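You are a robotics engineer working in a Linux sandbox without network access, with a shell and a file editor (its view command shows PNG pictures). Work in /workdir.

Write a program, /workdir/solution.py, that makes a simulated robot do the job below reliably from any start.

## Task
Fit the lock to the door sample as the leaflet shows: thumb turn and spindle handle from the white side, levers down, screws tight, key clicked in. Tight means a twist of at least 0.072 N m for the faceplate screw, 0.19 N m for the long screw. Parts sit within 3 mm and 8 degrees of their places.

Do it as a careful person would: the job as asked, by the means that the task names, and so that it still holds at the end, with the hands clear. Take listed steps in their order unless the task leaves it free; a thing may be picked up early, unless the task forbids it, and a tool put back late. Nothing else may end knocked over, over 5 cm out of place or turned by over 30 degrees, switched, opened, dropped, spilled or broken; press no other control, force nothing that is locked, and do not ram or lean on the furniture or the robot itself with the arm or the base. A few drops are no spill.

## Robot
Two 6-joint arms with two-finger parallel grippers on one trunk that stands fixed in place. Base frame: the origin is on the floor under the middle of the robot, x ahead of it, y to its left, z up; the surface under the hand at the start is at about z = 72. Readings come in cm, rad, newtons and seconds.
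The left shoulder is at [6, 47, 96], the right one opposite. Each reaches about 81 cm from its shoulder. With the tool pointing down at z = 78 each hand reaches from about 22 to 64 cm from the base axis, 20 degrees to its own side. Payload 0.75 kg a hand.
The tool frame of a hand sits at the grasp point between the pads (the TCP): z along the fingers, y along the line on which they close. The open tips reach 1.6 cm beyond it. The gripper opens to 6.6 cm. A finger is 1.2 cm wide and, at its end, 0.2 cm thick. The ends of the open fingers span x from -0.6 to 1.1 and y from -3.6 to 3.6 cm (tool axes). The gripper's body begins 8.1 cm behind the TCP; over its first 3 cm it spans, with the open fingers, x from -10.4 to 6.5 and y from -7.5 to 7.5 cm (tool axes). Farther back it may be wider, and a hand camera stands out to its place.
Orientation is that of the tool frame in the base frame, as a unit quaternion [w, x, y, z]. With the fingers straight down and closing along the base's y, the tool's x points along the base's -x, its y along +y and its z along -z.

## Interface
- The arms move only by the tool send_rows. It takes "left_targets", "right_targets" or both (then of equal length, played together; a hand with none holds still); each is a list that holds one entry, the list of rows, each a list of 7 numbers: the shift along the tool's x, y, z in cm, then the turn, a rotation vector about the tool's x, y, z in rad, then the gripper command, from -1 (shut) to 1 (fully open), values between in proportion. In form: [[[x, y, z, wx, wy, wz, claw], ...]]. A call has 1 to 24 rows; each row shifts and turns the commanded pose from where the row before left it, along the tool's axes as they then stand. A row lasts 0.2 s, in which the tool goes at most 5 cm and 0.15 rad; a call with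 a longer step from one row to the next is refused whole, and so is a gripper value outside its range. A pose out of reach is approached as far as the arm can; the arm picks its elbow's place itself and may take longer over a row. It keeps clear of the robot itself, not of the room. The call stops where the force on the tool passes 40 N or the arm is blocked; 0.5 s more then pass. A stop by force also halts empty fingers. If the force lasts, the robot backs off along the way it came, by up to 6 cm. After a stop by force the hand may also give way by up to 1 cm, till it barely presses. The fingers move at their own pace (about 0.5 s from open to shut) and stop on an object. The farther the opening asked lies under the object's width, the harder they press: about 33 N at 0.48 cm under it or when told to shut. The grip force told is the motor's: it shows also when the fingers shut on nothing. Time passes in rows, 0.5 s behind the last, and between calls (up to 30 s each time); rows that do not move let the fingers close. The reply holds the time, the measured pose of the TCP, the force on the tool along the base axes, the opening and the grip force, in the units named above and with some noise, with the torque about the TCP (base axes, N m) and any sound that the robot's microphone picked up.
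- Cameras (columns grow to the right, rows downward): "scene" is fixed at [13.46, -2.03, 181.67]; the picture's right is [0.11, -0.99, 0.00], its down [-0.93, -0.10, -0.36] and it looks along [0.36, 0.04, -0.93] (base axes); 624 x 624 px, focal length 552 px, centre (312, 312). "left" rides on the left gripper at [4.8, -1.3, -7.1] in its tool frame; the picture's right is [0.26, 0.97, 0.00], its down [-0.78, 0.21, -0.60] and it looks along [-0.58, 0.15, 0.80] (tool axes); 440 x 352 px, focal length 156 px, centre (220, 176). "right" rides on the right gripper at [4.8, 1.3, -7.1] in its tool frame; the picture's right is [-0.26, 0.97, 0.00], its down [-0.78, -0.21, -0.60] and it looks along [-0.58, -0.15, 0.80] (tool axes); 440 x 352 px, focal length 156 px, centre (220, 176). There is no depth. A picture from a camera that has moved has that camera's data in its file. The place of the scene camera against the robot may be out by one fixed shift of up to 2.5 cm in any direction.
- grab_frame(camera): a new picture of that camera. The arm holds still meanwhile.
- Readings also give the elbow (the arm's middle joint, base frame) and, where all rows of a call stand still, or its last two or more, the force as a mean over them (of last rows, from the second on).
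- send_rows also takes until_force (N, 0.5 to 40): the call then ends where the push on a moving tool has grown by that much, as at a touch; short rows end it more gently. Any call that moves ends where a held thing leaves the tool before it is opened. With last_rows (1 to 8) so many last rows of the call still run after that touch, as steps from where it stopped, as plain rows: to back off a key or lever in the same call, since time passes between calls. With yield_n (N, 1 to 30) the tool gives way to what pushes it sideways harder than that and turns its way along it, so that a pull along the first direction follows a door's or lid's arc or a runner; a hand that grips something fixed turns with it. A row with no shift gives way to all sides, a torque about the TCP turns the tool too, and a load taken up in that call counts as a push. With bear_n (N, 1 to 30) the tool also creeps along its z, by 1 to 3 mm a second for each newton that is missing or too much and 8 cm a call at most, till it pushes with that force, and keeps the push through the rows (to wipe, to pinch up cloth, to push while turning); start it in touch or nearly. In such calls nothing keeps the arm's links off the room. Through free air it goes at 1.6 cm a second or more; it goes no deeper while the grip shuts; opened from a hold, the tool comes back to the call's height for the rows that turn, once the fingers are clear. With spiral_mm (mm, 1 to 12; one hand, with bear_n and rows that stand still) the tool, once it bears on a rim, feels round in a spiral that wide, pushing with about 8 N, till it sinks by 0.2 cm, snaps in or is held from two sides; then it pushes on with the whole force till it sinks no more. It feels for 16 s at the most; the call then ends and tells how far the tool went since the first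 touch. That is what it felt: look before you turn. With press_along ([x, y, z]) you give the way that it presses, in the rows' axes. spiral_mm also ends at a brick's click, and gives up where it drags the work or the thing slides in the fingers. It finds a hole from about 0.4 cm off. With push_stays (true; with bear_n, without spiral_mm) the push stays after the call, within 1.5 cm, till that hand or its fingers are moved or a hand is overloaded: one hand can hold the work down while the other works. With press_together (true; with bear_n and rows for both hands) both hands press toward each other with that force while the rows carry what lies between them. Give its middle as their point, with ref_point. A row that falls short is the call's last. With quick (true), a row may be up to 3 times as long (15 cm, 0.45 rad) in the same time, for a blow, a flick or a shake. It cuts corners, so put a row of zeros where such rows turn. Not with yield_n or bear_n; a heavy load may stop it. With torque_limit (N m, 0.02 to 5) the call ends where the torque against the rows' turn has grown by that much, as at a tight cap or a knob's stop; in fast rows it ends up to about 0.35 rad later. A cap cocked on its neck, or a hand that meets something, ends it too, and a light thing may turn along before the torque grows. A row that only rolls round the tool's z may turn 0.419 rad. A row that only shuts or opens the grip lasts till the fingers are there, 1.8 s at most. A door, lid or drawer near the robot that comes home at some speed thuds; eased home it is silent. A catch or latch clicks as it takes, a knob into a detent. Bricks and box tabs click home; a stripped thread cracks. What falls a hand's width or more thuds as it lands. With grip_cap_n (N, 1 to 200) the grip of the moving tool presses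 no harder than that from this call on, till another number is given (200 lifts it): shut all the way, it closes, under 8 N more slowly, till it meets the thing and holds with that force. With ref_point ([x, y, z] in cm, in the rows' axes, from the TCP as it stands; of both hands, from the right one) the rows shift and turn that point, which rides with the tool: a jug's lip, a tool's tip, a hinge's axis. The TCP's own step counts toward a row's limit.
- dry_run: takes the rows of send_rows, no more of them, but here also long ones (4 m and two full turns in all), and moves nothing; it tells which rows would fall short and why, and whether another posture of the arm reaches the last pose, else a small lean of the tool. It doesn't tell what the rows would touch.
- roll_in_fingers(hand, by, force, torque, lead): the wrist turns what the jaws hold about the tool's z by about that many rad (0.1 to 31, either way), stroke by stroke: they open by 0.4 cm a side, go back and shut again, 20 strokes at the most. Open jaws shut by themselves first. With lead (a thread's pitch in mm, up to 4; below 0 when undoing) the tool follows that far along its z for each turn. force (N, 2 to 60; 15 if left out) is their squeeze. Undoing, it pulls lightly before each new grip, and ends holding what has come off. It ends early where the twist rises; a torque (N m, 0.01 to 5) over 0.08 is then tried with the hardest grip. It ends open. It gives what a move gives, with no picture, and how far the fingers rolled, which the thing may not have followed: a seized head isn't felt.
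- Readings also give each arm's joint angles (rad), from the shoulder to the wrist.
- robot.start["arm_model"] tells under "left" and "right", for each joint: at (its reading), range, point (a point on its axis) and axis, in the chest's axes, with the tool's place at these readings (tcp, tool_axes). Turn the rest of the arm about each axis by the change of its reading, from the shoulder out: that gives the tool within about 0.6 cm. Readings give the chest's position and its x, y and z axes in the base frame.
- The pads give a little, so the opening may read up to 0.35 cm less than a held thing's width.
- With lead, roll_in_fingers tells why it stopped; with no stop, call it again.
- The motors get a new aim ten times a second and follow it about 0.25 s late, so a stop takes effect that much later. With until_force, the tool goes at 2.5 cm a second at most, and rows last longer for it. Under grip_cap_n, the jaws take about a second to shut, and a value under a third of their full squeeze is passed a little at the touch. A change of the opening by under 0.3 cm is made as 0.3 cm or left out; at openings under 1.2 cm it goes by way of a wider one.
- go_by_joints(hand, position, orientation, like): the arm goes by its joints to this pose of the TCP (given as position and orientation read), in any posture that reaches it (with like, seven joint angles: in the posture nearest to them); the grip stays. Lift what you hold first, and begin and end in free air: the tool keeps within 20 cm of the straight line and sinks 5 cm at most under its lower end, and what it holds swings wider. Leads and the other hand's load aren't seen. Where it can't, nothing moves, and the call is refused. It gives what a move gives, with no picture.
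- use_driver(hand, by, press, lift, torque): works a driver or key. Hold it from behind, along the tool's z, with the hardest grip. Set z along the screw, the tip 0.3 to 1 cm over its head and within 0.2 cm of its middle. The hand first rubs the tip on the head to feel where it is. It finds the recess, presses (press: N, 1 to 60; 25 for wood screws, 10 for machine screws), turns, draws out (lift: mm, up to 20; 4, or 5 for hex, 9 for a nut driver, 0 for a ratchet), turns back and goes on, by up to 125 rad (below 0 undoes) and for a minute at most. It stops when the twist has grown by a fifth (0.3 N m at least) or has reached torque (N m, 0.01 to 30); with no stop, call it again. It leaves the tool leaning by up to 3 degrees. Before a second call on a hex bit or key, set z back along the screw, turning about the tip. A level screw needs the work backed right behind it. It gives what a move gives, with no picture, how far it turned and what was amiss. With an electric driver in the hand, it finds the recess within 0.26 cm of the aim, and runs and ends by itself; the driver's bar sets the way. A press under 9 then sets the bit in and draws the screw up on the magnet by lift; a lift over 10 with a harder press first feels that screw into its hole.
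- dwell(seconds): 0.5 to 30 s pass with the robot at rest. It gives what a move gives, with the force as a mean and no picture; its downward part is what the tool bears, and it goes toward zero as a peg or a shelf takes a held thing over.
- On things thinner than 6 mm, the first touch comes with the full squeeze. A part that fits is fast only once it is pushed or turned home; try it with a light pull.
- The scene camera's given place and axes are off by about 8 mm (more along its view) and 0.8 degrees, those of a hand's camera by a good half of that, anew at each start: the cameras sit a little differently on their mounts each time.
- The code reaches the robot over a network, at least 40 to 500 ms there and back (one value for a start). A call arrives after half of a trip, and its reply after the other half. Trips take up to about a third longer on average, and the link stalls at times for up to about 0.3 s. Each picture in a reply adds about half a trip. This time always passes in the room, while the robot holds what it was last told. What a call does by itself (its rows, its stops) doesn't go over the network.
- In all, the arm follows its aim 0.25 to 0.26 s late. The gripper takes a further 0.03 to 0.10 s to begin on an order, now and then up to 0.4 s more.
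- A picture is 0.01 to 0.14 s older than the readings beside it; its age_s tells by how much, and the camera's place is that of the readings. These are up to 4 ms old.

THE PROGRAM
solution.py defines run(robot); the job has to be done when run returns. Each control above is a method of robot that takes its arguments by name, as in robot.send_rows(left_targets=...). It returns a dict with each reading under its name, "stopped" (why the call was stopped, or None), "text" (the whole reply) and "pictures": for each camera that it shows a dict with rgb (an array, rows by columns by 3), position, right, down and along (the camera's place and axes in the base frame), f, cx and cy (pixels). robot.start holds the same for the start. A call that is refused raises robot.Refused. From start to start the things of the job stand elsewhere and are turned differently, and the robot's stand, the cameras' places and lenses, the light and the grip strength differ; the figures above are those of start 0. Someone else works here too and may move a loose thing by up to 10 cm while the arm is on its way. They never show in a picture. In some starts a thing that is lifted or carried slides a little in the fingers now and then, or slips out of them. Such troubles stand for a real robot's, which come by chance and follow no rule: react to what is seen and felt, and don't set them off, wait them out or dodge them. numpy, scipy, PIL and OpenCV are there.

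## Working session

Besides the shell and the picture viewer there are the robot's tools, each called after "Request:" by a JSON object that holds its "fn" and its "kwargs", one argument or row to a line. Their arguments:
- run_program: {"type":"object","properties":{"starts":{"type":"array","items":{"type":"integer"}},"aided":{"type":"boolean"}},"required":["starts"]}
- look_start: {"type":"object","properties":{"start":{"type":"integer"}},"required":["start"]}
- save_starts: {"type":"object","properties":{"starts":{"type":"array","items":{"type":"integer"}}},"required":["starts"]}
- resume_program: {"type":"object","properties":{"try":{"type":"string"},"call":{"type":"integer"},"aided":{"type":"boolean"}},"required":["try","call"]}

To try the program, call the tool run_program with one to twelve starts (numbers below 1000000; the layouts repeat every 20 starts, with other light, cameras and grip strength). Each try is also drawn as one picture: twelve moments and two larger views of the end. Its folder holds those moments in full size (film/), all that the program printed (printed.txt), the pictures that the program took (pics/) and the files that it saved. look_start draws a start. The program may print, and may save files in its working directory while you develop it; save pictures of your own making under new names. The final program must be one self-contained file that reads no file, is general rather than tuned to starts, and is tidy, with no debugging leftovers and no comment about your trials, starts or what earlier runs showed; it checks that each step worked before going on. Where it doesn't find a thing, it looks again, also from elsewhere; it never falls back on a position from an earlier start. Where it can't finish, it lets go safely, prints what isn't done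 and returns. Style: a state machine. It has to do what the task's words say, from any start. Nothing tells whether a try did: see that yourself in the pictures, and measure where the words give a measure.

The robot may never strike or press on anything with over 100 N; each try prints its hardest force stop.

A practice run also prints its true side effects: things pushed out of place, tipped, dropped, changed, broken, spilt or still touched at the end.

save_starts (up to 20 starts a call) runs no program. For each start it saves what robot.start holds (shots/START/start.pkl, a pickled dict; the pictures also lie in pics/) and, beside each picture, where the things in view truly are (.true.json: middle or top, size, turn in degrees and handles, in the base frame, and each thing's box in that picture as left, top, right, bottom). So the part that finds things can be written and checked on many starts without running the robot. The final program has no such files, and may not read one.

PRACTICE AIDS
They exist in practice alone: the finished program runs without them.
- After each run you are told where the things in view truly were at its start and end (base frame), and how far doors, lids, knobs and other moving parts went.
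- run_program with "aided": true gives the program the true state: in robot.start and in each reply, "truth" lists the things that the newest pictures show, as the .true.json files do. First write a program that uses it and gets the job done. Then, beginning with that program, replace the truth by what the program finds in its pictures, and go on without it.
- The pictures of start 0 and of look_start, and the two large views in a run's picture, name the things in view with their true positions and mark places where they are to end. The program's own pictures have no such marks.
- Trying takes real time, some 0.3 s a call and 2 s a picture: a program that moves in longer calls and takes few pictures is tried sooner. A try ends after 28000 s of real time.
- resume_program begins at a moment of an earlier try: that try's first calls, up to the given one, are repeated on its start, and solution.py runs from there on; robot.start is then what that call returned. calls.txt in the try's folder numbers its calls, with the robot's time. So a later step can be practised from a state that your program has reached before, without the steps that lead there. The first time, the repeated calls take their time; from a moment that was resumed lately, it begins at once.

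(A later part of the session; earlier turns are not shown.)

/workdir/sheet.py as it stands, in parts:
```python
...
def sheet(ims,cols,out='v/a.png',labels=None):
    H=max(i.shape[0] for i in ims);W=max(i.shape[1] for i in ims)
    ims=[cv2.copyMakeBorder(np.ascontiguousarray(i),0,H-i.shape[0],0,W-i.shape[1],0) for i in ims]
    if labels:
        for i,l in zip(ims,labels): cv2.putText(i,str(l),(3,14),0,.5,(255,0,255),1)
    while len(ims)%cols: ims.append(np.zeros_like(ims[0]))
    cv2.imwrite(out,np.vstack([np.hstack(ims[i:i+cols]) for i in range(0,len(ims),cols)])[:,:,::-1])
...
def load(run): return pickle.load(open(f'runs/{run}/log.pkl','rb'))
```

```bash
cd /workdir && cat src/10_geometry.py src/20_shape.py src/40_vision.py
```

```text
import cv2
import numpy as np
from scipy.optimize import least_squares
from scipy.spatial.transform import Rotation

# ----------------------------------------------------------------------------
# Geometry. Lengths are in cm, poses are 4 x 4 matrices.
# ----------------------------------------------------------------------------

X, Y, Z = np.eye(3)
DEG = np.pi / 180
BENCH = 72.0


def unit(v):
    v = np.asarray(v, float)
    return v / np.maximum(np.linalg.norm(v, axis=-1, keepdims=True), 1e-9)


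def turn(vector):
    """The rotation matrix of a rotation vector."""
    return cv2.Rodrigues(np.array(vector, float))[0]


def turn_vector(matrix):
    return Rotation.from_matrix(matrix).as_rotvec()


def pose(position=(0, 0, 0), rotation=None):
    result = np.eye(4)
    result[:3, 3] = position
    if rotation is not None:
        result[:3, :3] = rotation
    return result


def inverse(p):
    return pose(-p[:3, :3].T @ p[:3, 3], p[:3, :3].T)


def place(p, points):
    return np.asarray(points, float) @ p[:3, :3].T + p[:3, 3]


def axes(z, x):
    """The rotation whose z is along z and whose x is as near to x as that allows."""
    z = unit(z)
    x = unit(np.asarray(x, float) - z * np.dot(x, z))
    return np.column_stack([x, np.cross(z, x), z])


def nudged(p, step):
    """The pose shifted by step[:3] and turned about its own origin by step[3:]."""
    return pose(p[:3, 3] + step[:3], turn(step[3:]) @ p[:3, :3])


def shifted(p, shift):
    return pose(p[:3, 3] + shift, p[:3, :3])


def difference(a, b):
    """The step that takes pose b to pose a."""
    return np.r_[a[:3, 3] - b[:3, 3], turn_vector(a[:3, :3] @ b[:3, :3].T)]


def heading(p):
    return np.arctan2(p[1, 0], p[0, 0])


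def cross_matrix(v):
    return np.array([[0, -v[2], v[1]], [v[2], 0, -v[0]], [-v[1], v[0], 0]])


def carry(lever):
    """Maps a step at one point of a body to the step at the point `lever` away."""
    result = np.eye(6)
    result[:3, 3:] = -cross_matrix(lever)
    return result


def doubt(shift, angle, rotation=None, lever=(0, 0, 0)):
    """Covariance of a step: cm and degrees along given axes, at `lever` from the pivot."""
    basis = np.diag(np.r_[np.ones(3) * shift, np.ones(3) * angle * DEG] + 1e-5)
    if rotation is not None:
        basis = np.kron(np.eye(2), rotation) @ basis
    basis = carry(lever) @ basis
    return basis @ basis.T


# ----------------------------------------------------------------------------
# Shapes: the edges that a camera sees of a thing, and the solids that hide them.
# ----------------------------------------------------------------------------

# What changes across an edge, from inside to outside, in (light, red - blue, red - green).
ANY, DARK, GREY, WARM, RED, BRIGHT = range(6)
CUES = np.array([[0, 0, 0], [1, 0, 0], [0, 1, 0], [0, -1, 0], [0, 0, -1], [-1, 0, 0]], np.float32)


class Shape:
    STEP = 0.2

    def __init__(self):
        self.marks = np.zeros((0, 18))   # point, tangent, two face normals, outward, cue, weight, length
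        self.rods = np.zeros((0, 10))    # centre, tangent, radius, cue, weight, length
        self.solids = []                 # (pose, half sizes, is it round about its z)

    def mark(self, points, tangents, faces, outward, cue, weight, length):
        rows = np.zeros((len(points), 18))
        for i, part in enumerate((points, tangents, faces[0], faces[1], outward)):
            rows[:, 3 * i:3 * i + 3] = part
        rows[:, 15:] = cue, weight, length
        self.marks = np.vstack([self.marks, rows])

    def spaced(self, a, b):
        a, b = np.array(a, float), np.array(b, float)
        length = np.linalg.norm(b - a)
        count = max(2, int(length / self.STEP + 0.3))
        return a + (np.arange(count)[:, None] + 0.5) / count * (b - a), unit(b - a), length / count

    def edge(self, a, b, face, other, cue=ANY, weight=1.0):
        """A straight edge between two faces."""
        points, tangent, length = self.spaced(a, b)
        self.mark(points, tangent, (face, other), unit(np.add(face, other)), cue, weight, length)

    def border(self, a, b, face, outward, cue=ANY, weight=1.0):
        """A straight border of a patch or hole that lies in a face."""
        points, tangent, length = self.spaced(a, b)
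        self.mark(points, tangent, (face, face), outward, cue, weight, length)

    def outline(self, corners, face, cue=ANY, weight=1.0, closed=True):
        corners = np.array(corners, float)
        for a, b in list(zip(corners, np.roll(corners, -1, 0)))[:None if closed else -1]:
            outward = unit(np.cross(b - a, face))
            self.border(a, b, face, outward * np.sign(outward @ (a - corners.mean(0))), cue, weight)

    def ring(self, centre, face, radius, cue=DARK, weight=1.0, rim=False, arc=np.pi):
        """A round hole in a face or, with rim, the rim of a round end; arc counts from x."""
        frame = axes(face, X if abs(face[0]) < 0.9 else Y)
        count = max(12, int(2 * arc * radius / self.STEP * 1.5))
        angles = ((np.arange(count) + 0.5) / count * 2 - 1) * arc
        outward = np.outer(np.cos(angles), frame[:, 0]) + np.outer(np.sin(angles), frame[:, 1])
        self.mark(np.add(centre, radius * outward), np.cross(face, outward),
                  (face, outward if rim else face), unit(outward + face) if rim else outward,
                  cue, weight, 2 * arc * radius / count)

    def box(self, low, high):
        low, high = np.minimum(low, high), np.maximum(low, high)
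        self.solids.append((pose((low + high) / 2), (high - low) / 2, False))

    def block(self, low, high, cue=ANY, weight=1.0, without=(), rounding=0.0):
        """A box with its edges, but for those of the faces whose normals are in `without`."""
        low, high = np.minimum(low, high), np.maximum(low, high)
        self.box(low + 0.3 * rounding, high - 0.3 * rounding)
        low, high = low + rounding, high - rounding
        for along in range(3):
            i, j = (along + 1) % 3, (along + 2) % 3
            for si, sj in ((-1, -1), (-1, 1), (1, -1), (1, 1)):
                faces = si * np.eye(3)[i], sj * np.eye(3)[j]
                if any(face @ normal > 0.5 for face in faces for normal in without):
                    continue
                a = np.where(faces[0] + faces[1] > 0, high, low)
                b = np.where(np.eye(3)[along] > 0, high, a)
                if rounding:
                    self.rod(a, b, rounding, cue, weight, solid=False)
                else:
                    self.edge(a, b, *faces, cue, weight)

    def rod(self, a, b, radius, cue=ANY, weight=1.0, solid=True):
        """A round bar, whose outline depends on where it is seen from."""
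        points, tangent, length = self.spaced(a, b)
        rows = np.zeros((len(points), 10))
        rows[:, :3], rows[:, 3:6], rows[:, 6:] = points, tangent, (radius, cue, weight, length)
        self.rods = np.vstack([self.rods, rows])
        if solid:
            frame = axes(tangent, X if abs(tangent[0]) < 0.9 else Y)
            half = np.array([radius, radius, length * len(points) / 2])
            self.solids.append((pose(points.mean(0), frame), half, True))

    def joined(self, other, where):
        """This shape together with another that sits at a pose in it."""
        result, marks, rods = Shape(), other.marks.copy(), other.rods.copy()
        for rows, vectors in ((marks, 5), (rods, 2)):
            for i in range(vectors):
                rows[:, 3 * i:3 * i + 3] = rows[:, 3 * i:3 * i + 3] @ where[:3, :3].T
            rows[:, :3] += where[:3, 3]
        result.marks, result.rods = np.vstack([self.marks, marks]), np.vstack([self.rods, rods])
        result.solids = self.solids + other.solids_at(where)
        return result

    def solids_at(self, where):
        return [(where @ frame, half, is_round) for frame, half, is_round in self.solids]

    def edges_from(self, eye):
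        """Rows of point, tangent, outward, cue, weight, length; and which of them face the eye."""
        m, r = self.marks, self.rods
        view = unit(eye - m[:, :3])
        one, two = (view * m[:, 6:9]).sum(1), (view * m[:, 9:12]).sum(1)
        flat = (m[:, 6:9] == m[:, 9:12]).all(1)
        crease = ~flat & (np.minimum(one, two) > 0.05)
        rows = [np.column_stack([m[:, :6], m[:, 12:15], np.where(crease, ANY, m[:, 15]),
                                 m[:, 16] * np.where(crease, 0.4, 1.0), m[:, 17]])]
        facing = [np.maximum(one, two) > np.where(flat, 0.2, 0.03)]
        across = eye - r[:, :3]
        across -= r[:, 3:6] * (across * r[:, 3:6]).sum(1, keepdims=True)
        lean = np.minimum(r[:, 6:7] / (np.linalg.norm(across, axis=1, keepdims=True) + 1e-9), 1.0)
        for side in (-1, 1):
            outward = lean * unit(across) + side * np.sqrt(1 - lean ** 2) * np.cross(r[:, 3:6], unit(across))
            rows.append(np.column_stack([r[:, :3] + r[:, 6:7] * outward, r[:, 3:6], outward, r[:, 7:]]))
            facing.append(lean[:, 0] < 0.8)
        return np.vstack(rows), np.concatenate(facing)


def hidden(eye, points, solids, inset=0.02):
    """Which of the points lie behind one of the solids."""
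    result = np.zeros(len(points), bool)
    for frame, half, is_round in solids:
        half = half - inset
        start = (eye - frame[:3, 3]) @ frame[:3, :3]
        ray = (points - eye) @ frame[:3, :3] + 1e-12
        first, last = (-half - start) / ray, (half - start) / ray
        enter, leave = np.minimum(first, last).max(1), np.maximum(first, last).min(1)
        if is_round:
            a, b = (ray[:, :2] ** 2).sum(1), ray[:, :2] @ start[:2]
            root = np.sqrt(np.maximum(b * b - a * (start[:2] @ start[:2] - half[0] ** 2), 0))
            enter, leave = np.maximum(enter, (-b - root) / a), np.minimum(leave, (root - b) / a)
        result |= np.maximum(enter, 0) < np.minimum(leave, 1)
    return result


# ----------------------------------------------------------------------------
# Vision: fitting shapes to the edges of a picture.
# ----------------------------------------------------------------------------

class Picture:
    """A picture, the pose of its camera, and the part of it that the fingers leave free."""
    TURNS = 16

    def __init__(self, data, camera):
        self.rgb = np.asarray(data["rgb"], np.float32)
        self.camera = camera
        self.f, self.centre = data["f"], np.array([data["cx"], data["cy"]]) - 0.5
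        self.free = np.ones(self.rgb.shape[:2], bool)
        red, green, blue = np.moveaxis(self.rgb, 2, 0)
        light = (red + green + blue) / 3
        self.gain = 130 / (cv2.GaussianBlur(light, (0, 0), 5) + 40)
        self.channels = cv2.GaussianBlur(np.dstack([light, 1.2 * (red - blue), 1.2 * (red - green)]), (0, 0), 0.6)
        smooth = cv2.GaussianBlur(self.channels, (0, 0), 0.7)
        self.slopes = [cv2.Sobel(smooth, cv2.CV_32F, dx, 1 - dx, scale=0.125) * self.gain[..., None] for dx in (1, 0)]
        self.maps = {}

    @property
    def eye(self):
        return self.camera[:3, 3]

    def project(self, points):
        local = (points - self.eye) @ self.camera[:3, :3]
        depth = np.maximum(local[..., 2], 0.3)
        return self.centre + self.f * local[..., :2] / depth[..., None], depth

    def ray(self, pixel):
        return self.camera[:3, :3] @ np.r_[(np.asarray(pixel) - self.centre) / self.f, 1.0]

    def shows(self, pixels, border=3):
        height, width = self.free.shape
        u, v = np.round(pixels[..., 0]).astype(int), np.round(pixels[..., 1]).astype(int)
        inside = (u >= border) & (u < width - border) & (v >= border) & (v < height - border)
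        return inside & self.free[np.clip(v, 0, height - 1), np.clip(u, 0, width - 1)]

    def cover(self, points, margin):
        """Marks the hull of the points as hidden."""
        blind = np.zeros(self.free.shape, np.uint8)
        cv2.fillConvexPoly(blind, cv2.convexHull(self.project(points)[0].astype(np.int32)), 1)
        self.free &= cv2.dilate(blind, np.ones((2 * margin + 1,) * 2, np.uint8)) == 0

    @staticmethod
    def strength(slope, cue):
        """How much a slope across an edge looks like the expected one, from 0 to 1."""
        size = np.sqrt((slope ** 2).sum(-1))
        signed = np.maximum(1.2 * (slope * CUES[cue]).sum(-1), 0.3 * size)
        return np.where(cue == ANY, size, signed)

    def edge_maps(self, cue, sector, spreads):
        """For one kind and direction of edge: how near such an edge is, at several spreads."""
        if (cue, sector) not in self.maps:
            c, s = np.cos(2 * np.pi * sector / self.TURNS), np.sin(2 * np.pi * sector / self.TURNS)
            across = self.slopes[0] * np.float32(c) + self.slopes[1] * np.float32(s)
            along = self.slopes[1] * np.float32(c) - self.slopes[0] * np.float32(s)
            value = self.strength(across, cue) - np.sqrt((along ** 2).sum(-1)) - 1
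            value = np.maximum(value, 0).astype(np.float32)
            peak = cv2.dilate(value, np.ones((3, 3), np.uint8))
            value = value / (peak + 5) * value / (peak + 1e-3)
            value[~self.free] = 0.25
            layers = []
            for spread in spreads:
                wide = cv2.dilate(value, np.ones((2 * (spread // 2) + 1,) * 2, np.uint8))
                layers.append((255 * cv2.blur(wide, (spread | 1,) * 2)).astype(np.uint8))
            self.maps[cue, sector] = np.array(layers)
        return self.maps[cue, sector]


class Sighting:
    """The edge points that a picture should show of a shape at a pose."""

    def __init__(self, picture, shape, where, solids=()):
        self.picture, self.origin = picture, where[:3, 3]
        rotation = where[:3, :3]
        rows, keep = shape.edges_from(place(inverse(where), picture.eye))
        points = place(where, rows[:, :3])
        pixels, depth = picture.project(points)
        keep &= (depth > 1.5) & picture.shows(pixels)
        keep[keep] = ~hidden(picture.eye, points[keep], shape.solids_at(where) + list(solids))
        self.index = np.flatnonzero(keep)
        rows, self.points, self.pixels = rows[keep], points[keep], pixels[keep]
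        ahead = (np.eye(3)[:2] * picture.f - (self.pixels - picture.centre)[..., None] * Z) / depth[keep, None, None]
        ahead = ahead @ picture.camera[:3, :3].T
        self.flow = np.concatenate([ahead, np.cross((self.points - self.origin)[:, None], ahead)], 2)
        tangent = np.einsum("nij,nj->ni", ahead, rows[:, 3:6] @ rotation.T)
        outward = np.einsum("nij,nj->ni", ahead, rows[:, 6:9] @ rotation.T)
        self.normals = unit(tangent[:, ::-1] * [1, -1])
        self.normals[(self.normals * outward).sum(1) < 0] *= -1
        self.cues = rows[:, 9].astype(int)
        self.weights = rows[:, 10] * np.minimum(np.linalg.norm(tangent, axis=1) * rows[:, 11] / 3, 1.5)
        self.across = np.einsum("ni,nij->nj", self.normals, self.flow)

    def search(self, covariance, rng, count=3):
        """The steps within the covariance that best lay the points on edges, best first."""
        spreads = (15, 9, 5, 3, 1)
        share = np.cumsum(self.weights) / self.weights.sum()
        chosen = np.searchsorted(share, (np.arange(200) + 0.5) / 200)
        angles = np.arctan2(self.normals[chosen, 1], self.normals[chosen, 0])
        sectors = np.round(angles / (2 * np.pi) * Picture.TURNS).astype(int) % Picture.TURNS
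        sectors = np.where(self.cues[chosen] == ANY, sectors % (Picture.TURNS // 2), sectors)
        kinds, kind = np.unique(self.cues[chosen] * Picture.TURNS + sectors, return_inverse=True)
        maps = np.array([self.picture.edge_maps(*divmod(k, Picture.TURNS), spreads) for k in kinds])
        flow, across = self.flow[chosen].reshape(-1, 6), self.across[chosen]
        prior, metric = np.linalg.inv(covariance), across.T @ across / len(across)
        limit = np.array(maps.shape[:1:-1]) - 1
        steps = np.vstack([np.zeros(6), rng.normal(size=(5000, 6)) @ np.linalg.cholesky(covariance).T * 1.2])
        reach = np.sqrt(np.trace(metric @ covariance))
        for level, spread in enumerate(spreads):
            if spread > 2 * reach + 3:
                continue
            for _ in range(2):
                pixels = self.pixels[chosen] + (steps @ flow.T).reshape(len(steps), -1, 2)
                u, v = np.moveaxis(np.clip(pixels + 0.5, 0, limit).astype(np.int32), 2, 0)
                score = maps[kind, level, v, u].mean(1) / 255 - 0.002 * ((steps @ prior) * steps).sum(1)
                best = self.distinct(steps[np.argsort(-score)[:600]], metric, 0.3 * spread, 100)
                scatter = np.linalg.cholesky(np.linalg.inv(prior * 4 + metric * 6 / (0.5 * spread + 0.5) ** 2))
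                steps = np.vstack([best, np.repeat(best, 2000 // len(best), 0)])
                steps[len(best):] += rng.normal(size=(len(steps) - len(best), 6)) @ scatter.T
        return self.distinct(best, metric, 1.5, count)

    @staticmethod
    def distinct(steps, metric, apart, count):
        """The first steps that differ from each other by so many pixels."""
        inner = steps @ metric @ steps.T
        near = np.diag(inner)[:, None] + np.diag(inner) - 2 * inner < apart ** 2
        left, taken = np.ones(len(steps), bool), []
        while left.any() and len(taken) < count:
            taken.append(left.argmax())
            left &= ~near[taken[-1]]
        return steps[taken]

    def measure(self, reach):
        """For each point: how far off the nearest fitting edge is, in pixels, and how clear."""
        offsets = np.arange(-reach - 1, reach + 1.01, 0.5)
        line = self.pixels[:, None] + offsets[:, None] * self.normals[:, None]
        side = (self.normals[:, ::-1] * [1, -1])[:, None]
        profile = sum(cv2.remap(self.picture.channels, (line + k * side).astype(np.float32), None, cv2.INTER_CUBIC,
                                borderMode=cv2.BORDER_REPLICATE) for k in (-1, 0, 1)) / 3
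        u, v = np.round(self.pixels).astype(int).T
        slope = (profile[:, 2:] - profile[:, :-2]) * self.picture.gain[v, u, None, None]
        value = Picture.strength(slope, self.cues[:, None])
        before, here, after = value[:, :-2], value[:, 1:-1], value[:, 2:]
        offsets = offsets[2:-2]
        merit = np.where((here > before) & (here >= after), here, 0) * np.exp(-0.5 * (offsets / (0.6 * reach)) ** 2)
        rows, best = np.arange(len(value)), merit.argmax(1)
        before, here, after = before[rows, best], here[rows, best], after[rows, best]
        offset = offsets[best] + np.clip(0.25 * (after - before) / (2 * here - before - after + 1e-6), -0.3, 0.3)
        clarity = np.where(merit[rows, best] > 0, here ** 2 / (here ** 2 + 36), 0)
        return offset, clarity


class Fit:
    """A shape's pose in a picture, what the picture tells of it, and the share of its edges found."""

    def __init__(self, where, information=None, support=0.0, extent=0.0):
        self.pose, self.support, self.extent = where, support, extent
        self.information = np.zeros((6, 6)) if information is None else information
        self.covariance = None


def refine(picture, shape, start, guess, covariance, solids):
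    """Draws the shape from a start pose onto the nearest edges; guess and covariance are the prior."""
    prior, where, result = np.linalg.inv(covariance), start, Fit(start)
    for reach in (4, 3, 2, 2):
        sighting = Sighting(picture, shape, where, solids)
        if sighting.weights.sum() < 3:
            return Fit(guess)
        offset, clarity = sighting.measure(reach)
        step, back = np.zeros(6), difference(guess, where)
        for scale in (0.5, 0.35, 0.25, 0.25):
            agreement = 1 / (1 + ((offset - sighting.across @ step) / (scale * reach)) ** 2)
            weighted = sighting.across.T * (sighting.weights * clarity * agreement)
            information = weighted @ sighting.across
            step = np.linalg.solve(information + prior, weighted @ offset + prior @ back)
        where = nudged(where, step)
        found = clarity * np.exp(-0.5 * ((offset - sighting.across @ step) / 0.8) ** 2)
        result = Fit(where, information, np.average(found, weights=sighting.weights), sighting.weights.sum())
    result.covariance = np.linalg.inv(result.information + prior)
    return result


def fit_shape(picture, shape, guess, covariance, solids=()):
    """The pose near the guess at which the shape fits the picture best."""
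    rng, prior = np.random.default_rng(0), np.linalg.inv(covariance)

    def merit(fit):
        step = difference(fit.pose, guess)
        return fit.support - 0.003 * step @ prior @ step

    best = refine(picture, shape, guess, guess, covariance, solids)
    for narrowing in (1.0, 0.1):
        start = guess if narrowing == 1 else best.pose
        sighting = Sighting(picture, shape, start, solids)
        if sighting.weights.sum() < 3:
            break
        fits = [refine(picture, shape, nudged(start, step), guess, covariance, solids)
                for step in sighting.search(covariance * narrowing, rng)]
        best = max(fits + [best], key=merit)
        if np.abs(sighting.across @ difference(best.pose, start)).max() < 6:
            break
    return best
```

```bash
cd /workdir && cat kin.py bot.py dev.py sheet.py
```

```text
import numpy as np, cv2, time, pickle, os
from scipy.spatial.transform import Rotation as Rot
np.set_printoptions(precision=3, suppress=True, linewidth=170)
def q2R(q): return Rot.from_quat([q[1],q[2],q[3],q[0]]).as_matrix()
def rv(v): return cv2.Rodrigues(np.array(v,float))[0]
def lg(R): return Rot.from_matrix(R).as_rotvec()
DOWN=np.diag([-1.,1,-1])
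def rx(a): c,s=np.cos(a),np.sin(a); return np.array([[1,0,0],[0,c,-s],[0,s,c]])
def ry(a): c,s=np.cos(a),np.sin(a); return np.array([[c,0,s],[0,1,0],[-s,0,c]])
def rz(a): c,s=np.cos(a),np.sin(a); return np.array([[c,-s,0],[s,c,0],[0,0,1]])
def Rz(d): return rz(np.radians(d))
def Ry(d): return ry(np.radians(d))
def Rx(d): return rx(np.radians(d))
def unit(v): v=np.array(v,float); return v/np.linalg.norm(v)
SG={'left':-1,'right':1}
TOOL=np.array([[0,0,1.],[0,1,0],[-1,0,0]])
LT=19.98
LO=np.array([-3.054,-1.815,0.3,-3.054,-1.83,-3.054]);HI=np.array([3.054,1.22,3.1,3.054,2.199,3.054])
def shoulder(h): return np.array([6,-47.*SG[h],96])
def fk(h,q,full=False):
    s=SG[h]; S=shoulder(h)
    R1=rz(s*q[0]); R2=R1@ry(q[1]); E=S+R2@[6,0,30.]
    R3=R2@ry(q[2]-np.pi/2); W=E+30*R3[:,0]
    R4=R3@rx(s*q[3]); R5=R4@ry(q[4]); R6=R5@rx(s*q[5])
    p=W+LT*R6[:,0]
    if full:
        ax=np.array([[0,0,s],R1[:,1],R1[:,1],s*R3[:,0],R4[:,1],s*R5[:,0]]); pt=np.array([S,S,E,W,W,W])
        return p,R6@TOOL,ax,pt
    return p,R6@TOOL
def jac(h,q):
    p,R,ax,pt=fk(h,q,True)
    return np.vstack([np.cross(ax,p-pt).T,ax.T])
def iks(h,p,R):
    s=SG[h]; W=p-LT*R[:,2]-shoulder(h)
    q1=s*np.arctan2(W[1],W[0]); r=np.hypot(W[0],W[1]); d=np.hypot(r,W[2]); a=np.hypot(6,30)
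    c=(d*d-a*a-900)/(60*a)
    if abs(c)>1: return []
    e=np.arccos(c); up=np.arctan2(W[2],r)+np.arctan2(30*np.sin(e),a+30*np.cos(e))
    q2=np.arctan2(30,6)-up; q3=e+np.arctan2(6,30)
    M=(rz(s*q1)@ry(q2+q3-np.pi/2)).T@R@TOOL.T
    out=[]
    for g in(1,-1):
        q5=g*np.arccos(np.clip(M[0,0],-1,1))
        q4=s*np.arctan2(g*M[1,0],-g*M[2,0]); q6=s*np.arctan2(g*M[0,1],g*M[0,2])
        out.append(np.array([q1,q2,q3,q4,q5,q6]))
    return out
def ik(h,p,R,near,lim=True):
    c=[q for q in iks(h,np.array(p,float),R) if not lim or(np.all(q>LO) and np.all(q<HI))]
    return min(c,key=lambda q:np.abs(q-near).sum()) if c else None
def frame(z,x):
    z=unit(z); x=unit(np.array(x,float)-z*np.dot(x,z)); return np.column_stack([x,np.cross(z,x),z])
CAM={'left':(np.array([4.8,-1.3,-7.1]),np.array([[0.26,0.97,0],[-0.78,0.21,-0.6],[-0.58,0.15,0.8]]).T),'right':(np.array([4.8,1.3,-7.1]),np.array([[-0.26,0.97,0],[-0.78,-0.21,-0.6],[-0.58,-0.15,0.8]]).T)}
class Bot:
    def __init__(s,robot):
        s.r=robot; s.last=robot.start
        s.cmd={h:s.pose(h) for h in('left','right')}
        s.qc={h:s.q(h) for h in('left','right')}
        s.grip={'left':1.,'right':1.}; s.log=[]; s.pics=[]; s.verbose=True
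    def pose(s,h): return np.array(s.last[h+'_position'],float), q2R(s.last[h+'_orientation'])
    def q(s,h): return np.array(s.last[h+'_joint angles'],float)[[0,1,3,4,5,6]]
    def resync(s,h): s.cmd[h]=s.pose(h); s.qc[h]=s.q(h)
    def path(s,h,poses,**kw):
        p0,R0=s.cmd[h]; rows=[]
        for p,R in poses:
            a=(R0.T@(p-p0)).round(2); w=lg(R0.T@R).round(4); rows.append([*map(float,a),*map(float,w),s.grip[h]]); p0,R0=p0+R0@a,R0@rv(w)
        for i in range(0,len(rows),24):
            s.last=s.r.send_rows(**{h+'_targets':[rows[i:i+24]]},**kw)
            if s.last['stopped']: break
        s.cmd[h]=(p0,R0); q=ik(h,p0,R0,s.q(h),False)
        if q is not None: s.qc[h]=q
        m,M=s.pose(h)
        s.log.append(dict(h=h,cmd=s.cmd[h],qc=s.qc[h].copy(),q=s.q(h),pose=(m,M),F=s.last[h+'_contact_force'],T=s.last[h+'_ft_torque']))
        if s.verbose or s.last['stopped']: print(h,'to',p0,'err',m-p0,np.degrees(lg(M@R0.T)).round(1),'F',s.last[h+'_contact_force'],'w',s.last[h+'_grip_width'],'t',s.last['clock'],s.last['stopped'])
        if s.last['stopped']: s.resync(h)
        return s.last
    def move(s,h,p,R=None,step=4,n=None,**kw):
        p=np.array(p,float); p0,R0=s.cmd[h]; R=R0 if R is None else R; w=lg(R0.T@R)
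        n=n or max(1,int(np.ceil(max(np.linalg.norm(p-p0)/step,np.linalg.norm(w)/.13))))
        poses=[(p0+(p-p0)*t,R0@rv(w*t)) for t in np.arange(1,n+1)/n]
        for P in poses: assert ik(h,*P,s.qc[h]) is not None,('unreachable',h,P)
        return s.path(h,poses,**kw)
    def jmove(s,h,q,n=None,**kw):
        q0=s.qc[h].copy()
        k=n or 1
        while True:
            poses=[fk(h,q0+(q-q0)*t) for t in np.arange(0,k+1)/k]
            if all(np.linalg.norm(a[0]-b[0])<4.5 and np.linalg.norm(lg(a[1].T@b[1]))<.135 for a,b in zip(poses,poses[1:])) and np.abs(q-q0).max()/k<.2: break
            k+=1
        return s.path(h,poses[1:],**kw)
    def go(s,h,p,R):
        q=ik(h,p,R,s.qc[h]); assert q is not None,('unreachable',h,p)
        return s.jmove(h,q)
    def pic(s,c,tag=''):
        r=s.r.grab_frame(camera=c); p=dict(r['pictures'][c]); p.update(cam=c,tag=tag,truth=r.get('truth'),last={k:v for k,v in s.last.items() if k not in('pictures','truth')},qc=dict(s.qc))
        s.pics.append(p); return p
    def save(s): pickle.dump(dict(log=s.log,pics=s.pics),open('log.pkl','wb'))
    def jaw(s,h,w,**kw):
        s.grip[h]=float(np.clip(w/3.3-1,-1,1)); s.path(h,[s.cmd[h]]*3,**kw); return s.last[h+'_grip_width']
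def balls(h,q,w=6.6):
    p,R,ax,pt=fk(h,q,True); B=[]
    for g in(-1,1):
        for z,y,r in((1,.2,.7),(-.5,.4,.9),(-2,.8,1.2),(-4,1.3,1.7),(-6,1.8,2.2)): B.append((0,g*(w/2+y),z,r))
    for y in(-6,-3,0,3,6):
        for x in(-2.5,0,2.5): B.append((x,y,-9.7,1.9))
    B+=[(5,0,-8.3,2),(-8,0,-10.5,3),(-4,0,-13,2.5),(0,0,-14,3.5),(0,0,-19,4)]
    B=np.array(B); C=p+B[:,:3]@R.T
    F=pt[2]+np.linspace(0,1,7)[:,None]*(pt[3]-pt[2])
    return np.vstack([C,F]),np.r_[B[:,3],[4]*7]
def clearance(h,q,boxes,w=6.6):
    C,r=balls(h,q,w); d=(C[:,2]-72-r).min()
    for c,R,half in boxes:
        e=np.abs((C-c)@R)-half; d=min(d,(np.linalg.norm(np.maximum(e,0),axis=1)+np.minimum(e.max(1),0)-r).min())
    return d
def tboxes(T):
    B=[]
    for n,t in T.items():
        if 'size' not in t: continue
        c=np.array(t['centre']); R=Rz(t['yaw']); sz=np.array(t['size'])
        if n=='door sample': B+=[(c,R,np.array([3.2,13.2,9.3])),(c-[0,0,8.2],R,np.array([8.5,14.5,1]))]
        elif t['tilt']==0: B.append((c,R,sz/2))
        else: B.append((c,np.eye(3),np.array([sz.max()*.55,sz.max()*.55,sz.min()/2])))
    return B
def view(b,h,target,dist,d,boxes,px=(220,95),margin=1.5):
    cp,cR=CAM[h]; ray=unit(cR@[(px[0]-220)/156,(px[1]-176)/156,1]); best=None
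    rng=np.random.default_rng(0); d=unit(d)
    for k in range(1200):
        dd=unit(d+rng.normal(size=3)*.25*k/1200)
        R=frame(dd,rng.normal(size=3))@frame(ray,[1,0,0]).T
        p=np.array(target)-dd*dist-R@cp
        q=ik(h,p,R,np.array([.5,.5,1.3,0,1,0]))
        if q is None or abs(q[4])<.25 or q[2]<.45 or abs(q[3])>1.7 or abs(q[5])>2.4 or clearance(h,q,boxes)<margin: continue
        cost=10*np.linalg.norm(dd-d)+.3*np.abs(q-b.qc[h]).sum()
        if best is None or cost<best[0]: best=(cost,q)
    return None if best is None else best[1]
def travel(b,h,q,boxes,w=6.6,margin=1.):
    q0=b.qc[h].copy(); rng=np.random.default_rng(1)
    m=min(margin,clearance(h,q0,boxes,w)-.2,clearance(h,q,boxes,w)-.2)
    def ok(a,c): return all(clearance(h,a+(c-a)*t,boxes,w)>m for t in np.linspace(0,1,25)) and a[4]*c[4]>0
    if ok(q0,q): return b.jmove(h,q)
    for k in range(300):
        u=np.array([0,-1,0,0,0,0])*rng.uniform(.1,.7); v=rng.normal(size=6)*.2*k/300
        if ok(q0,q0+u+v) and ok(q0+u+v,q+u+v) and ok(q+u+v,q):
            b.jmove(h,q0+u+v); b.jmove(h,q+u+v); return b.jmove(h,q)
    print('no way'); return None
import glob,pickle,time,sys,os
for f in sorted(glob.glob('/workdir/src/[1-5]*.py')): exec(compile(open(f).read(),f,'exec'))
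np.set_printoptions(precision=3, suppress=True, linewidth=170)
from sheet import *
def campose(p):
    R=np.column_stack([p['right'],p['down'],p['along']]); u,_,vt=np.linalg.svd(R); return pose(p['position'],u@vt)
def overlay(pic,items,s=3,box=None,pad=12):
    S=[Sighting(pic,sh,T) for sh,T in items]
    px=np.vstack([x.pixels for x in S]+[np.zeros((0,2))])
    H,W=pic.free.shape
    if box is None: box=(0,0,W,H) if len(px)==0 else (max(0,int(px[:,0].min())-pad),max(0,int(px[:,1].min())-pad),min(W,int(px[:,0].max())+pad),min(H,int(px[:,1].max())+pad))
    if s>20: s=s/max(box[2]-box[0],box[3]-box[1])
    im=crop(pic.rgb.astype(np.uint8),*box,s)
    for x in S:
        if len(x.pixels)==0: continue
        o,c=x.measure(2)
        for (u,v),oo,cc in zip(x.pixels,o,c):
            cv2.circle(im,(int(((u-box[0]+.5)*s-.5)*8),int(((v-box[1]+.5)*s-.5)*8)),8,(0,255,0) if abs(oo)<.8 and cc>.4 else (255,0,255),-1,cv2.LINE_AA,3)
    return im
def bundle(build,P,names,obs,iters=6,sig=.15,poses=True):
    """obs: list of dict(pic,pose,cov,[args]); fits params and poses"""
    P=dict(P); P0=dict(P)
    for it in range(iters):
        n=len(names); A=np.eye(n)/sig**2; b=np.array([(P0[k]-P[k])/sig**2 for k in names]); keep=[]; cache={}
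        reach=[4,3,3,2][min(it,3)]
        for o in obs:
            a=o.get('args',())
            if a not in cache: cache[a]=(build(P,*a),[build({**P,k:P[k]+1e-4},*a) for k in names])
            sh,alt=cache[a]; T=o['pose']; S=Sighting(o['pic'],sh,T,o.get('solids',()))
            if len(S.index)<10: continue
            off,cl=S.measure(reach); eye=place(inverse(T),o['pic'].eye); base=sh.edges_from(eye)[0]
            Jp=np.zeros((len(off),n))
            for k,s2 in enumerate(alt):
                r=s2.edges_from(eye)[0]
                if len(r)==len(base): Jp[:,k]=(S.across[:,:3]*((r[S.index,:3]-base[S.index,:3])@T[:3,:3].T)).sum(1)/1e-4
            w=S.weights*cl/(1+(off/(.3*reach))**2)
            pr=np.linalg.inv(o['cov']); H=S.across.T@(S.across*w[:,None])+pr; B=S.across.T@(Jp*w[:,None]); g=S.across.T@(w*off)+pr@difference(o.get('guess',T),T)
            A+=Jp.T@(Jp*w[:,None])-B.T@np.linalg.solve(H,B); b+=Jp.T@(w*off)-B.T@np.linalg.solve(H,g); keep.append((o,H,B,g))
            o['support']=np.average(cl*np.exp(-.5*(off/.8)**2),weights=S.weights)
        d=np.linalg.solve(A,b)
        for k,x in zip(names,d): P[k]+=x
        for o,H,B,g in keep: o['pose']=nudged(o['pose'],np.linalg.solve(H,g-B@d))
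    sd=np.sqrt(np.diag(np.linalg.inv(A)))
    print(' '.join('%s=%.3f(%.3f)'%(k,P[k],s) for k,s in zip(names,sd)))
    print('support',np.array([o.get('support',0) for o in obs]).round(2))
    return P
import pickle,cv2,numpy as np
def sheet(ims,cols,out='v/a.png',labels=None):
    H=max(i.shape[0] for i in ims);W=max(i.shape[1] for i in ims)
    ims=[cv2.copyMakeBorder(np.ascontiguousarray(i),0,H-i.shape[0],0,W-i.shape[1],0) for i in ims]
    if labels:
        for i,l in zip(ims,labels): cv2.putText(i,str(l),(3,14),0,.5,(255,0,255),1)
    while len(ims)%cols: ims.append(np.zeros_like(ims[0]))
    cv2.imwrite(out,np.vstack([np.hstack(ims[i:i+cols]) for i in range(0,len(ims),cols)])[:,:,::-1])
def crop(im,x0,y0,x1,y1,s): return cv2.resize(im[y0:y1,x0:x1],None,fx=s,fy=s,interpolation=cv2.INTER_CUBIC)
def load(run): return pickle.load(open(f'runs/{run}/log.pkl','rb'))
```

```bash
cd /workdir && cat main.py t1.py && python3 -c "
from sheet import *
for r in ['005_start0','008_start0','008_start11','008_start18']:
    L=load(r); print(r,[(i,p['cam'][0],p.get('tag')) for i,p in enumerate(L['pics'])])
"; cat shots/0/*.true.json | head -c 3000
```

```text
def run(robot):
    b=Bot(robot); b.verbose=False
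    try:
        b.go('right',[32,-38,106],DOWN); b.go('left',[32,38,106],DOWN)
        T={}
        def upd(p):
            for t in p['truth']: T[t['name']]=t
        for t in robot.start['truth']: T[t['name']]=t
        for c in('scene','left','right'): upd(b.pic(c,'home'))
        for h in('left','right'):
            g=-SG[h]
            for k,(p,z) in enumerate([([42,38*g,104],[0,0,-1]),([45,20*g,104],[0,0,-1]),([52,30*g,103],[0,0,-1])]):
                b.go(h,p,frame(z,[-1,0,0])); upd(b.pic(h,'over'))
        B=tboxes(T)
        for h in('left','right'):
            g=-SG[h]
            b.go(h,[40,60*g,100],DOWN); b.go(h,[36,57*g,84],Ry(20)@DOWN)
            for w in(6.6,5,3.5,2,1,0): b.jaw(h,w); b.pic(h,'finger')
            b.jaw(h,6.6); b.go(h,[40,50*g,104],DOWN)
        C=lambda n:np.array(T[n]['centre'])
        def shots(h,n,off,views):
            if n not in T: print('missing',n); return
            for dist,d in views:
                q=view(b,h,C(n)+off,dist,d,B)
                if q is None or travel(b,h,q,B) is None: print('no view',n,d); continue
                upd(b.pic(h,n))
        shots('left','lock cylinder',0,[(11,[0,0,-1]),(10,[.7,0,-.7]),(11,[.2,.8,-.6]),(11,[.2,-.8,-.6])])
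        shots('left','spindle handle',0,[(16,[0,0,-1]),(14,[.6,.5,-.6]),(14,[-.3,-.6,-.7])])
        shots('left','mortise lock',[0,0,2],[(18,[0,-.2,-1]),(16,[0,-.9,-.35]),(16,[.7,-.4,-.6]),(12,[.1,-.6,-.8])])
        shots('left','door sample',[0,0,9],[(14,[.1,-.3,-1]),(22,[.4,-.6,-.7])])
        travel(b,'left',ik('left',[40,20,100],Rz(-90)@Ry(-45)@DOWN,b.qc['left']),B)
        shots('right','door key',0,[(9,[.3,0,-1]),(9,[.7,0,-.7]),(10,[.4,.7,-.6]),(10,[.5,-.6,-.6])])
        shots('right','socket handle',0,[(14,[0,0,-1]),(12,[.4,-.7,-.6]),(12,[.6,.4,-.7])])
        shots('right','screw stand',[0,0,3],[(11,[0,0,-1]),(10,[.7,0,-.7]),(11,[.8,.3,-.4])])
        shots('right','electric cross screwdriver',[0,0,-3],[(18,[1,0,-.2]),(18,[.7,.7,-.3]),(20,[.6,-.4,-.6]),(17,[.5,0,-.9])])
        shots('right','door sample',[0,0,9],[(14,[.1,.3,-1]),(22,[.4,.6,-.7])])
        travel(b,'right',ik('right',[40,-8,104],Rz(90)@Ry(-45)@DOWN,b.qc['right']),B)
        travel(b,'left',ik('left',[40,14,108],Rz(0)@DOWN,b.qc['left']),B)
        b.pic('right','other')
        travel(b,'left',ik('left',[40,14,108],Rz(90)@DOWN,b.qc['left']),B)
        b.pic('right','other')
        b.pics[-1]['T']=T
    finally: b.save()
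from dev import *
from kin import CAM
cp,cR=CAM['left']; cp=np.array([4.83,-1.35,-7.06])
def ray(u,v): return unit(cR@[(u/3.2-220)/156,(v/3.2+120-176)/156,1])
obs={'A':[(3.3,881,146),(-3.3,539,64),(1,771,119),(-1,665,93)],'B':[(3.3,860,184),(-3.3,537,112),(1,755,161)],'C':[(3.3,902,231),(-3.3,495,145),(1,779,205)],'D':[(3.3,1010,675),(-3.3,234,627),(1,825,664)],'F':[(3.3,1140,366),(-3.3,295,206),(1,935,330),(-1,588,265)],'E':[(3.3,950,640),(-3.3,275,620),(1,793,660)],'H':[(3.3,1405,560),(1,1112,530)],'W':[(3.3,1100,450),(-3.3,265,335)]}
def res(x):
    r=[]
    for i,(k,l) in enumerate(obs.items()):
        for y,u,v in l:
            d=np.array([x[1+2*i],y,x[2+2*i]])-(cp+[0,x[0],0]); r+=list(unit(d)-ray(u,v))
    return r
s=least_squares(res,np.r_[0,np.tile([0,-1],len(obs))]); print(s.x[0],{k:s.x[1+2*i:3+2*i].round(2) for i,k in enumerate(obs)},np.abs(s.fun).max()*156)
c=cp+[0,s.x[0],0]
for name,l in {'G+':[(3.3,1255,370),(1,1085,340)],'G-':[(-3.3,70,141),(-1,365,207)],'O+':[(1,1358,560)],'O-':[(-1,8,500)],'b':[(1,1325,632)]}.items():
    for y,u,v in l:
        d=ray(u,v); print(name,[(c+d*(xx-c[0])/d[0]-[0,y,0]).round(2) for xx in(1.5,2.,2.8)])
005_start0 [(0, 'l', ''), (1, 'l', ''), (2, 'l', ''), (3, 'l', ''), (4, 'l', ''), (5, 'l', ''), (6, 'l', ''), (7, 'l', ''), (8, 'l', ''), (9, 'l', ''), (10, 'l', ''), (11, 'r', ''), (12, 'r', ''), (13, 'r', ''), (14, 'r', ''), (15, 'r', ''), (16, 'r', ''), (17, 'r', ''), (18, 'r', ''), (19, 'r', ''), (20, 'r', ''), (21, 'r', ''), (22, 's', '')]
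008_start0 [(0, 's', 'home'), (1, 'l', 'home'), (2, 'r', 'home'), (3, 'l', 'over'), (4, 'l', 'over'), (5, 'l', 'over'), (6, 'r', 'over'), (7, 'r', 'over'), (8, 'r', 'over'), (9, 'l', 'finger'), (10, 'l', 'finger'), (11, 'l', 'finger'), (12, 'l', 'finger'), (13, 'l', 'finger'), (14, 'l', 'finger'), (15, 'r', 'finger'), (16, 'r', 'finger'), (17, 'r', 'finger'), (18, 'r', 'finger'), (19, 'r', 'finger'), (20, 'r', 'finger'), (21, 'l', 'lock cylinder'), (22, 'l', 'lock cylinder'), (23, 'l', 'lock cylinder'), (24, 'l', 'spindle handle'), (25, 'l', 'spindle handle'), (26, 'l', 'spindle handle'), (27, 'l', 'mortise lock'), (28, 'l', 'mortise lock'), (29, 'l', 'mortise lock'), (30, 'l', 'door sample'), (31, 'l', 'door sample'), (32, 'r', 'door key'), (33, 'r', 'door key'), (34, 'r', 'door key'), (35, 'r', 'door key'), (36, 'r', 'socket handle'), (37, 'r', 'socket handle'), (38, 'r', 'screw stand'), (39, 'r', 'electric cross screwdriver'), (40, 'r', 'electric cross screwdriver'), (41, 'r', 'door sample'), (42, 'r', 'door sample'), (43, 'r', 'other'), (44, 'r', 'other')]
008_start11 [(0, 's', 'home'), (1, 'l', 'home'), (2, 'r', 'home'), (3, 'l', 'over'), (4, 'l', 'over'), (5, 'l', 'over'), (6, 'r', 'over'), (7, 'r', 'over'), (8, 'r', 'over'), (9, 'l', 'finger'), (10, 'l', 'finger'), (11, 'l', 'finger'), (12, 'l', 'finger'), (13, 'l', 'finger'), (14, 'l', 'finger'), (15, 'r', 'finger'), (16, 'r', 'finger'), (17, 'r', 'finger'), (18, 'r', 'finger'), (19, 'r', 'finger'), (20, 'r', 'finger'), (21, 'l', 'lock cylinder'), (22, 'l', 'lock cylinder'), (23, 'l', 'lock cylinder'), (24, 'l', 'spindle handle'), (25, 'l', 'spindle handle'), (26, 'l', 'spindle handle'), (27, 'l', 'mortise lock'), (28, 'l', 'mortise lock'), (29, 'l', 'mortise lock'), (30, 'l', 'door sample'), (31, 'l', 'door sample'),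 (32, 'r', 'door key'), (33, 'r', 'door key'), (34, 'r', 'door key'), (35, 'r', 'door key'), (36, 'r', 'socket handle'), (37, 'r', 'socket handle'), (38, 'r', 'screw stand'), (39, 'r', 'screw stand'), (40, 'r', 'electric cross screwdriver'), (41, 'r', 'electric cross screwdriver'), (42, 'r', 'door sample'), (43, 'r', 'door sample'), (44, 'r', 'other'), (45, 'r', 'other')]
008_start18 [(0, 's', 'home'), (1, 'l', 'home'), (2, 'r', 'home'), (3, 'l', 'over'), (4, 'l', 'over'), (5, 'l', 'over'), (6, 'r', 'over'), (7, 'r', 'over'), (8, 'r', 'over'), (9, 'l', 'finger'), (10, 'l', 'finger'), (11, 'l', 'finger'), (12, 'l', 'finger'), (13, 'l', 'finger'), (14, 'l', 'finger'), (15, 'r', 'finger'), (16, 'r', 'finger'), (17, 'r', 'finger'), (18, 'r', 'finger'), (19, 'r', 'finger'), (20, 'r', 'finger'), (21, 'l', 'lock cylinder'), (22, 'l', 'lock cylinder'), (23, 'l', 'lock cylinder'), (24, 'l', 'spindle handle'), (25, 'l', 'spindle handle'), (26, 'l', 'spindle handle'), (27, 'l', 'mortise lock'), (28, 'l', 'mortise lock'), (29, 'l', 'mortise lock'), (30, 'l', 'mortise lock'), (31, 'l', 'door sample'), (32, 'l', 'door sample'), (33, 'r', 'door key'), (34, 'r', 'door key'), (35, 'r', 'door key'), (36, 'r', 'door key'), (37, 'r', 'socket handle'), (38, 'r', 'socket handle'), (39, 'r', 'screw stand'), (40, 'r', 'screw stand'), (41, 'r', 'electric cross screwdriver'), (42, 'r', 'electric cross screwdriver'), (43, 'r', 'door sample'), (44, 'r', 'door sample'), (45, 'r', 'other'), (46, 'r', 'other')]cat: 'shots/0/*.true.json': No such file or directory
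```

View /workdir/start0/pics/000_scene.png

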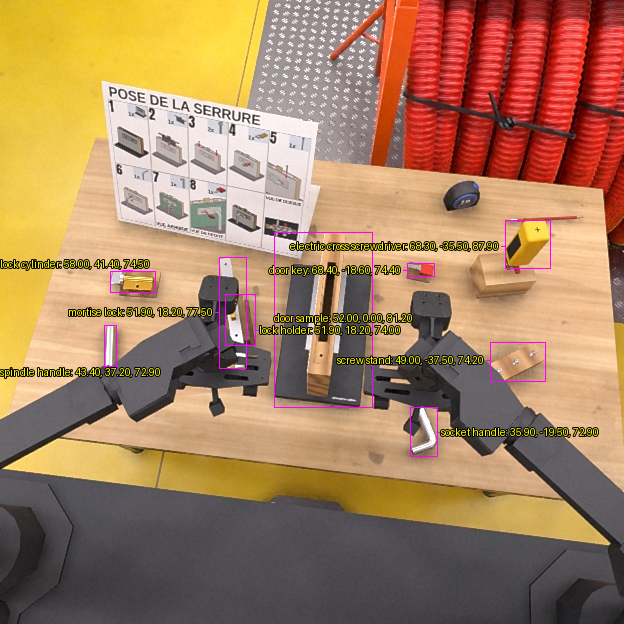

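```bash
cd /workdir && python3 -c "
from sheet import *
L=load('005_start0')
P=L['pics']
sheet([p['rgb'] for p in P[0:12]],3,'v/a.png',range(12))
sheet([p['rgb'] for p in P[12:22]],3,'v/b.png',range(12,22))
"
```

```text
(no output)
```

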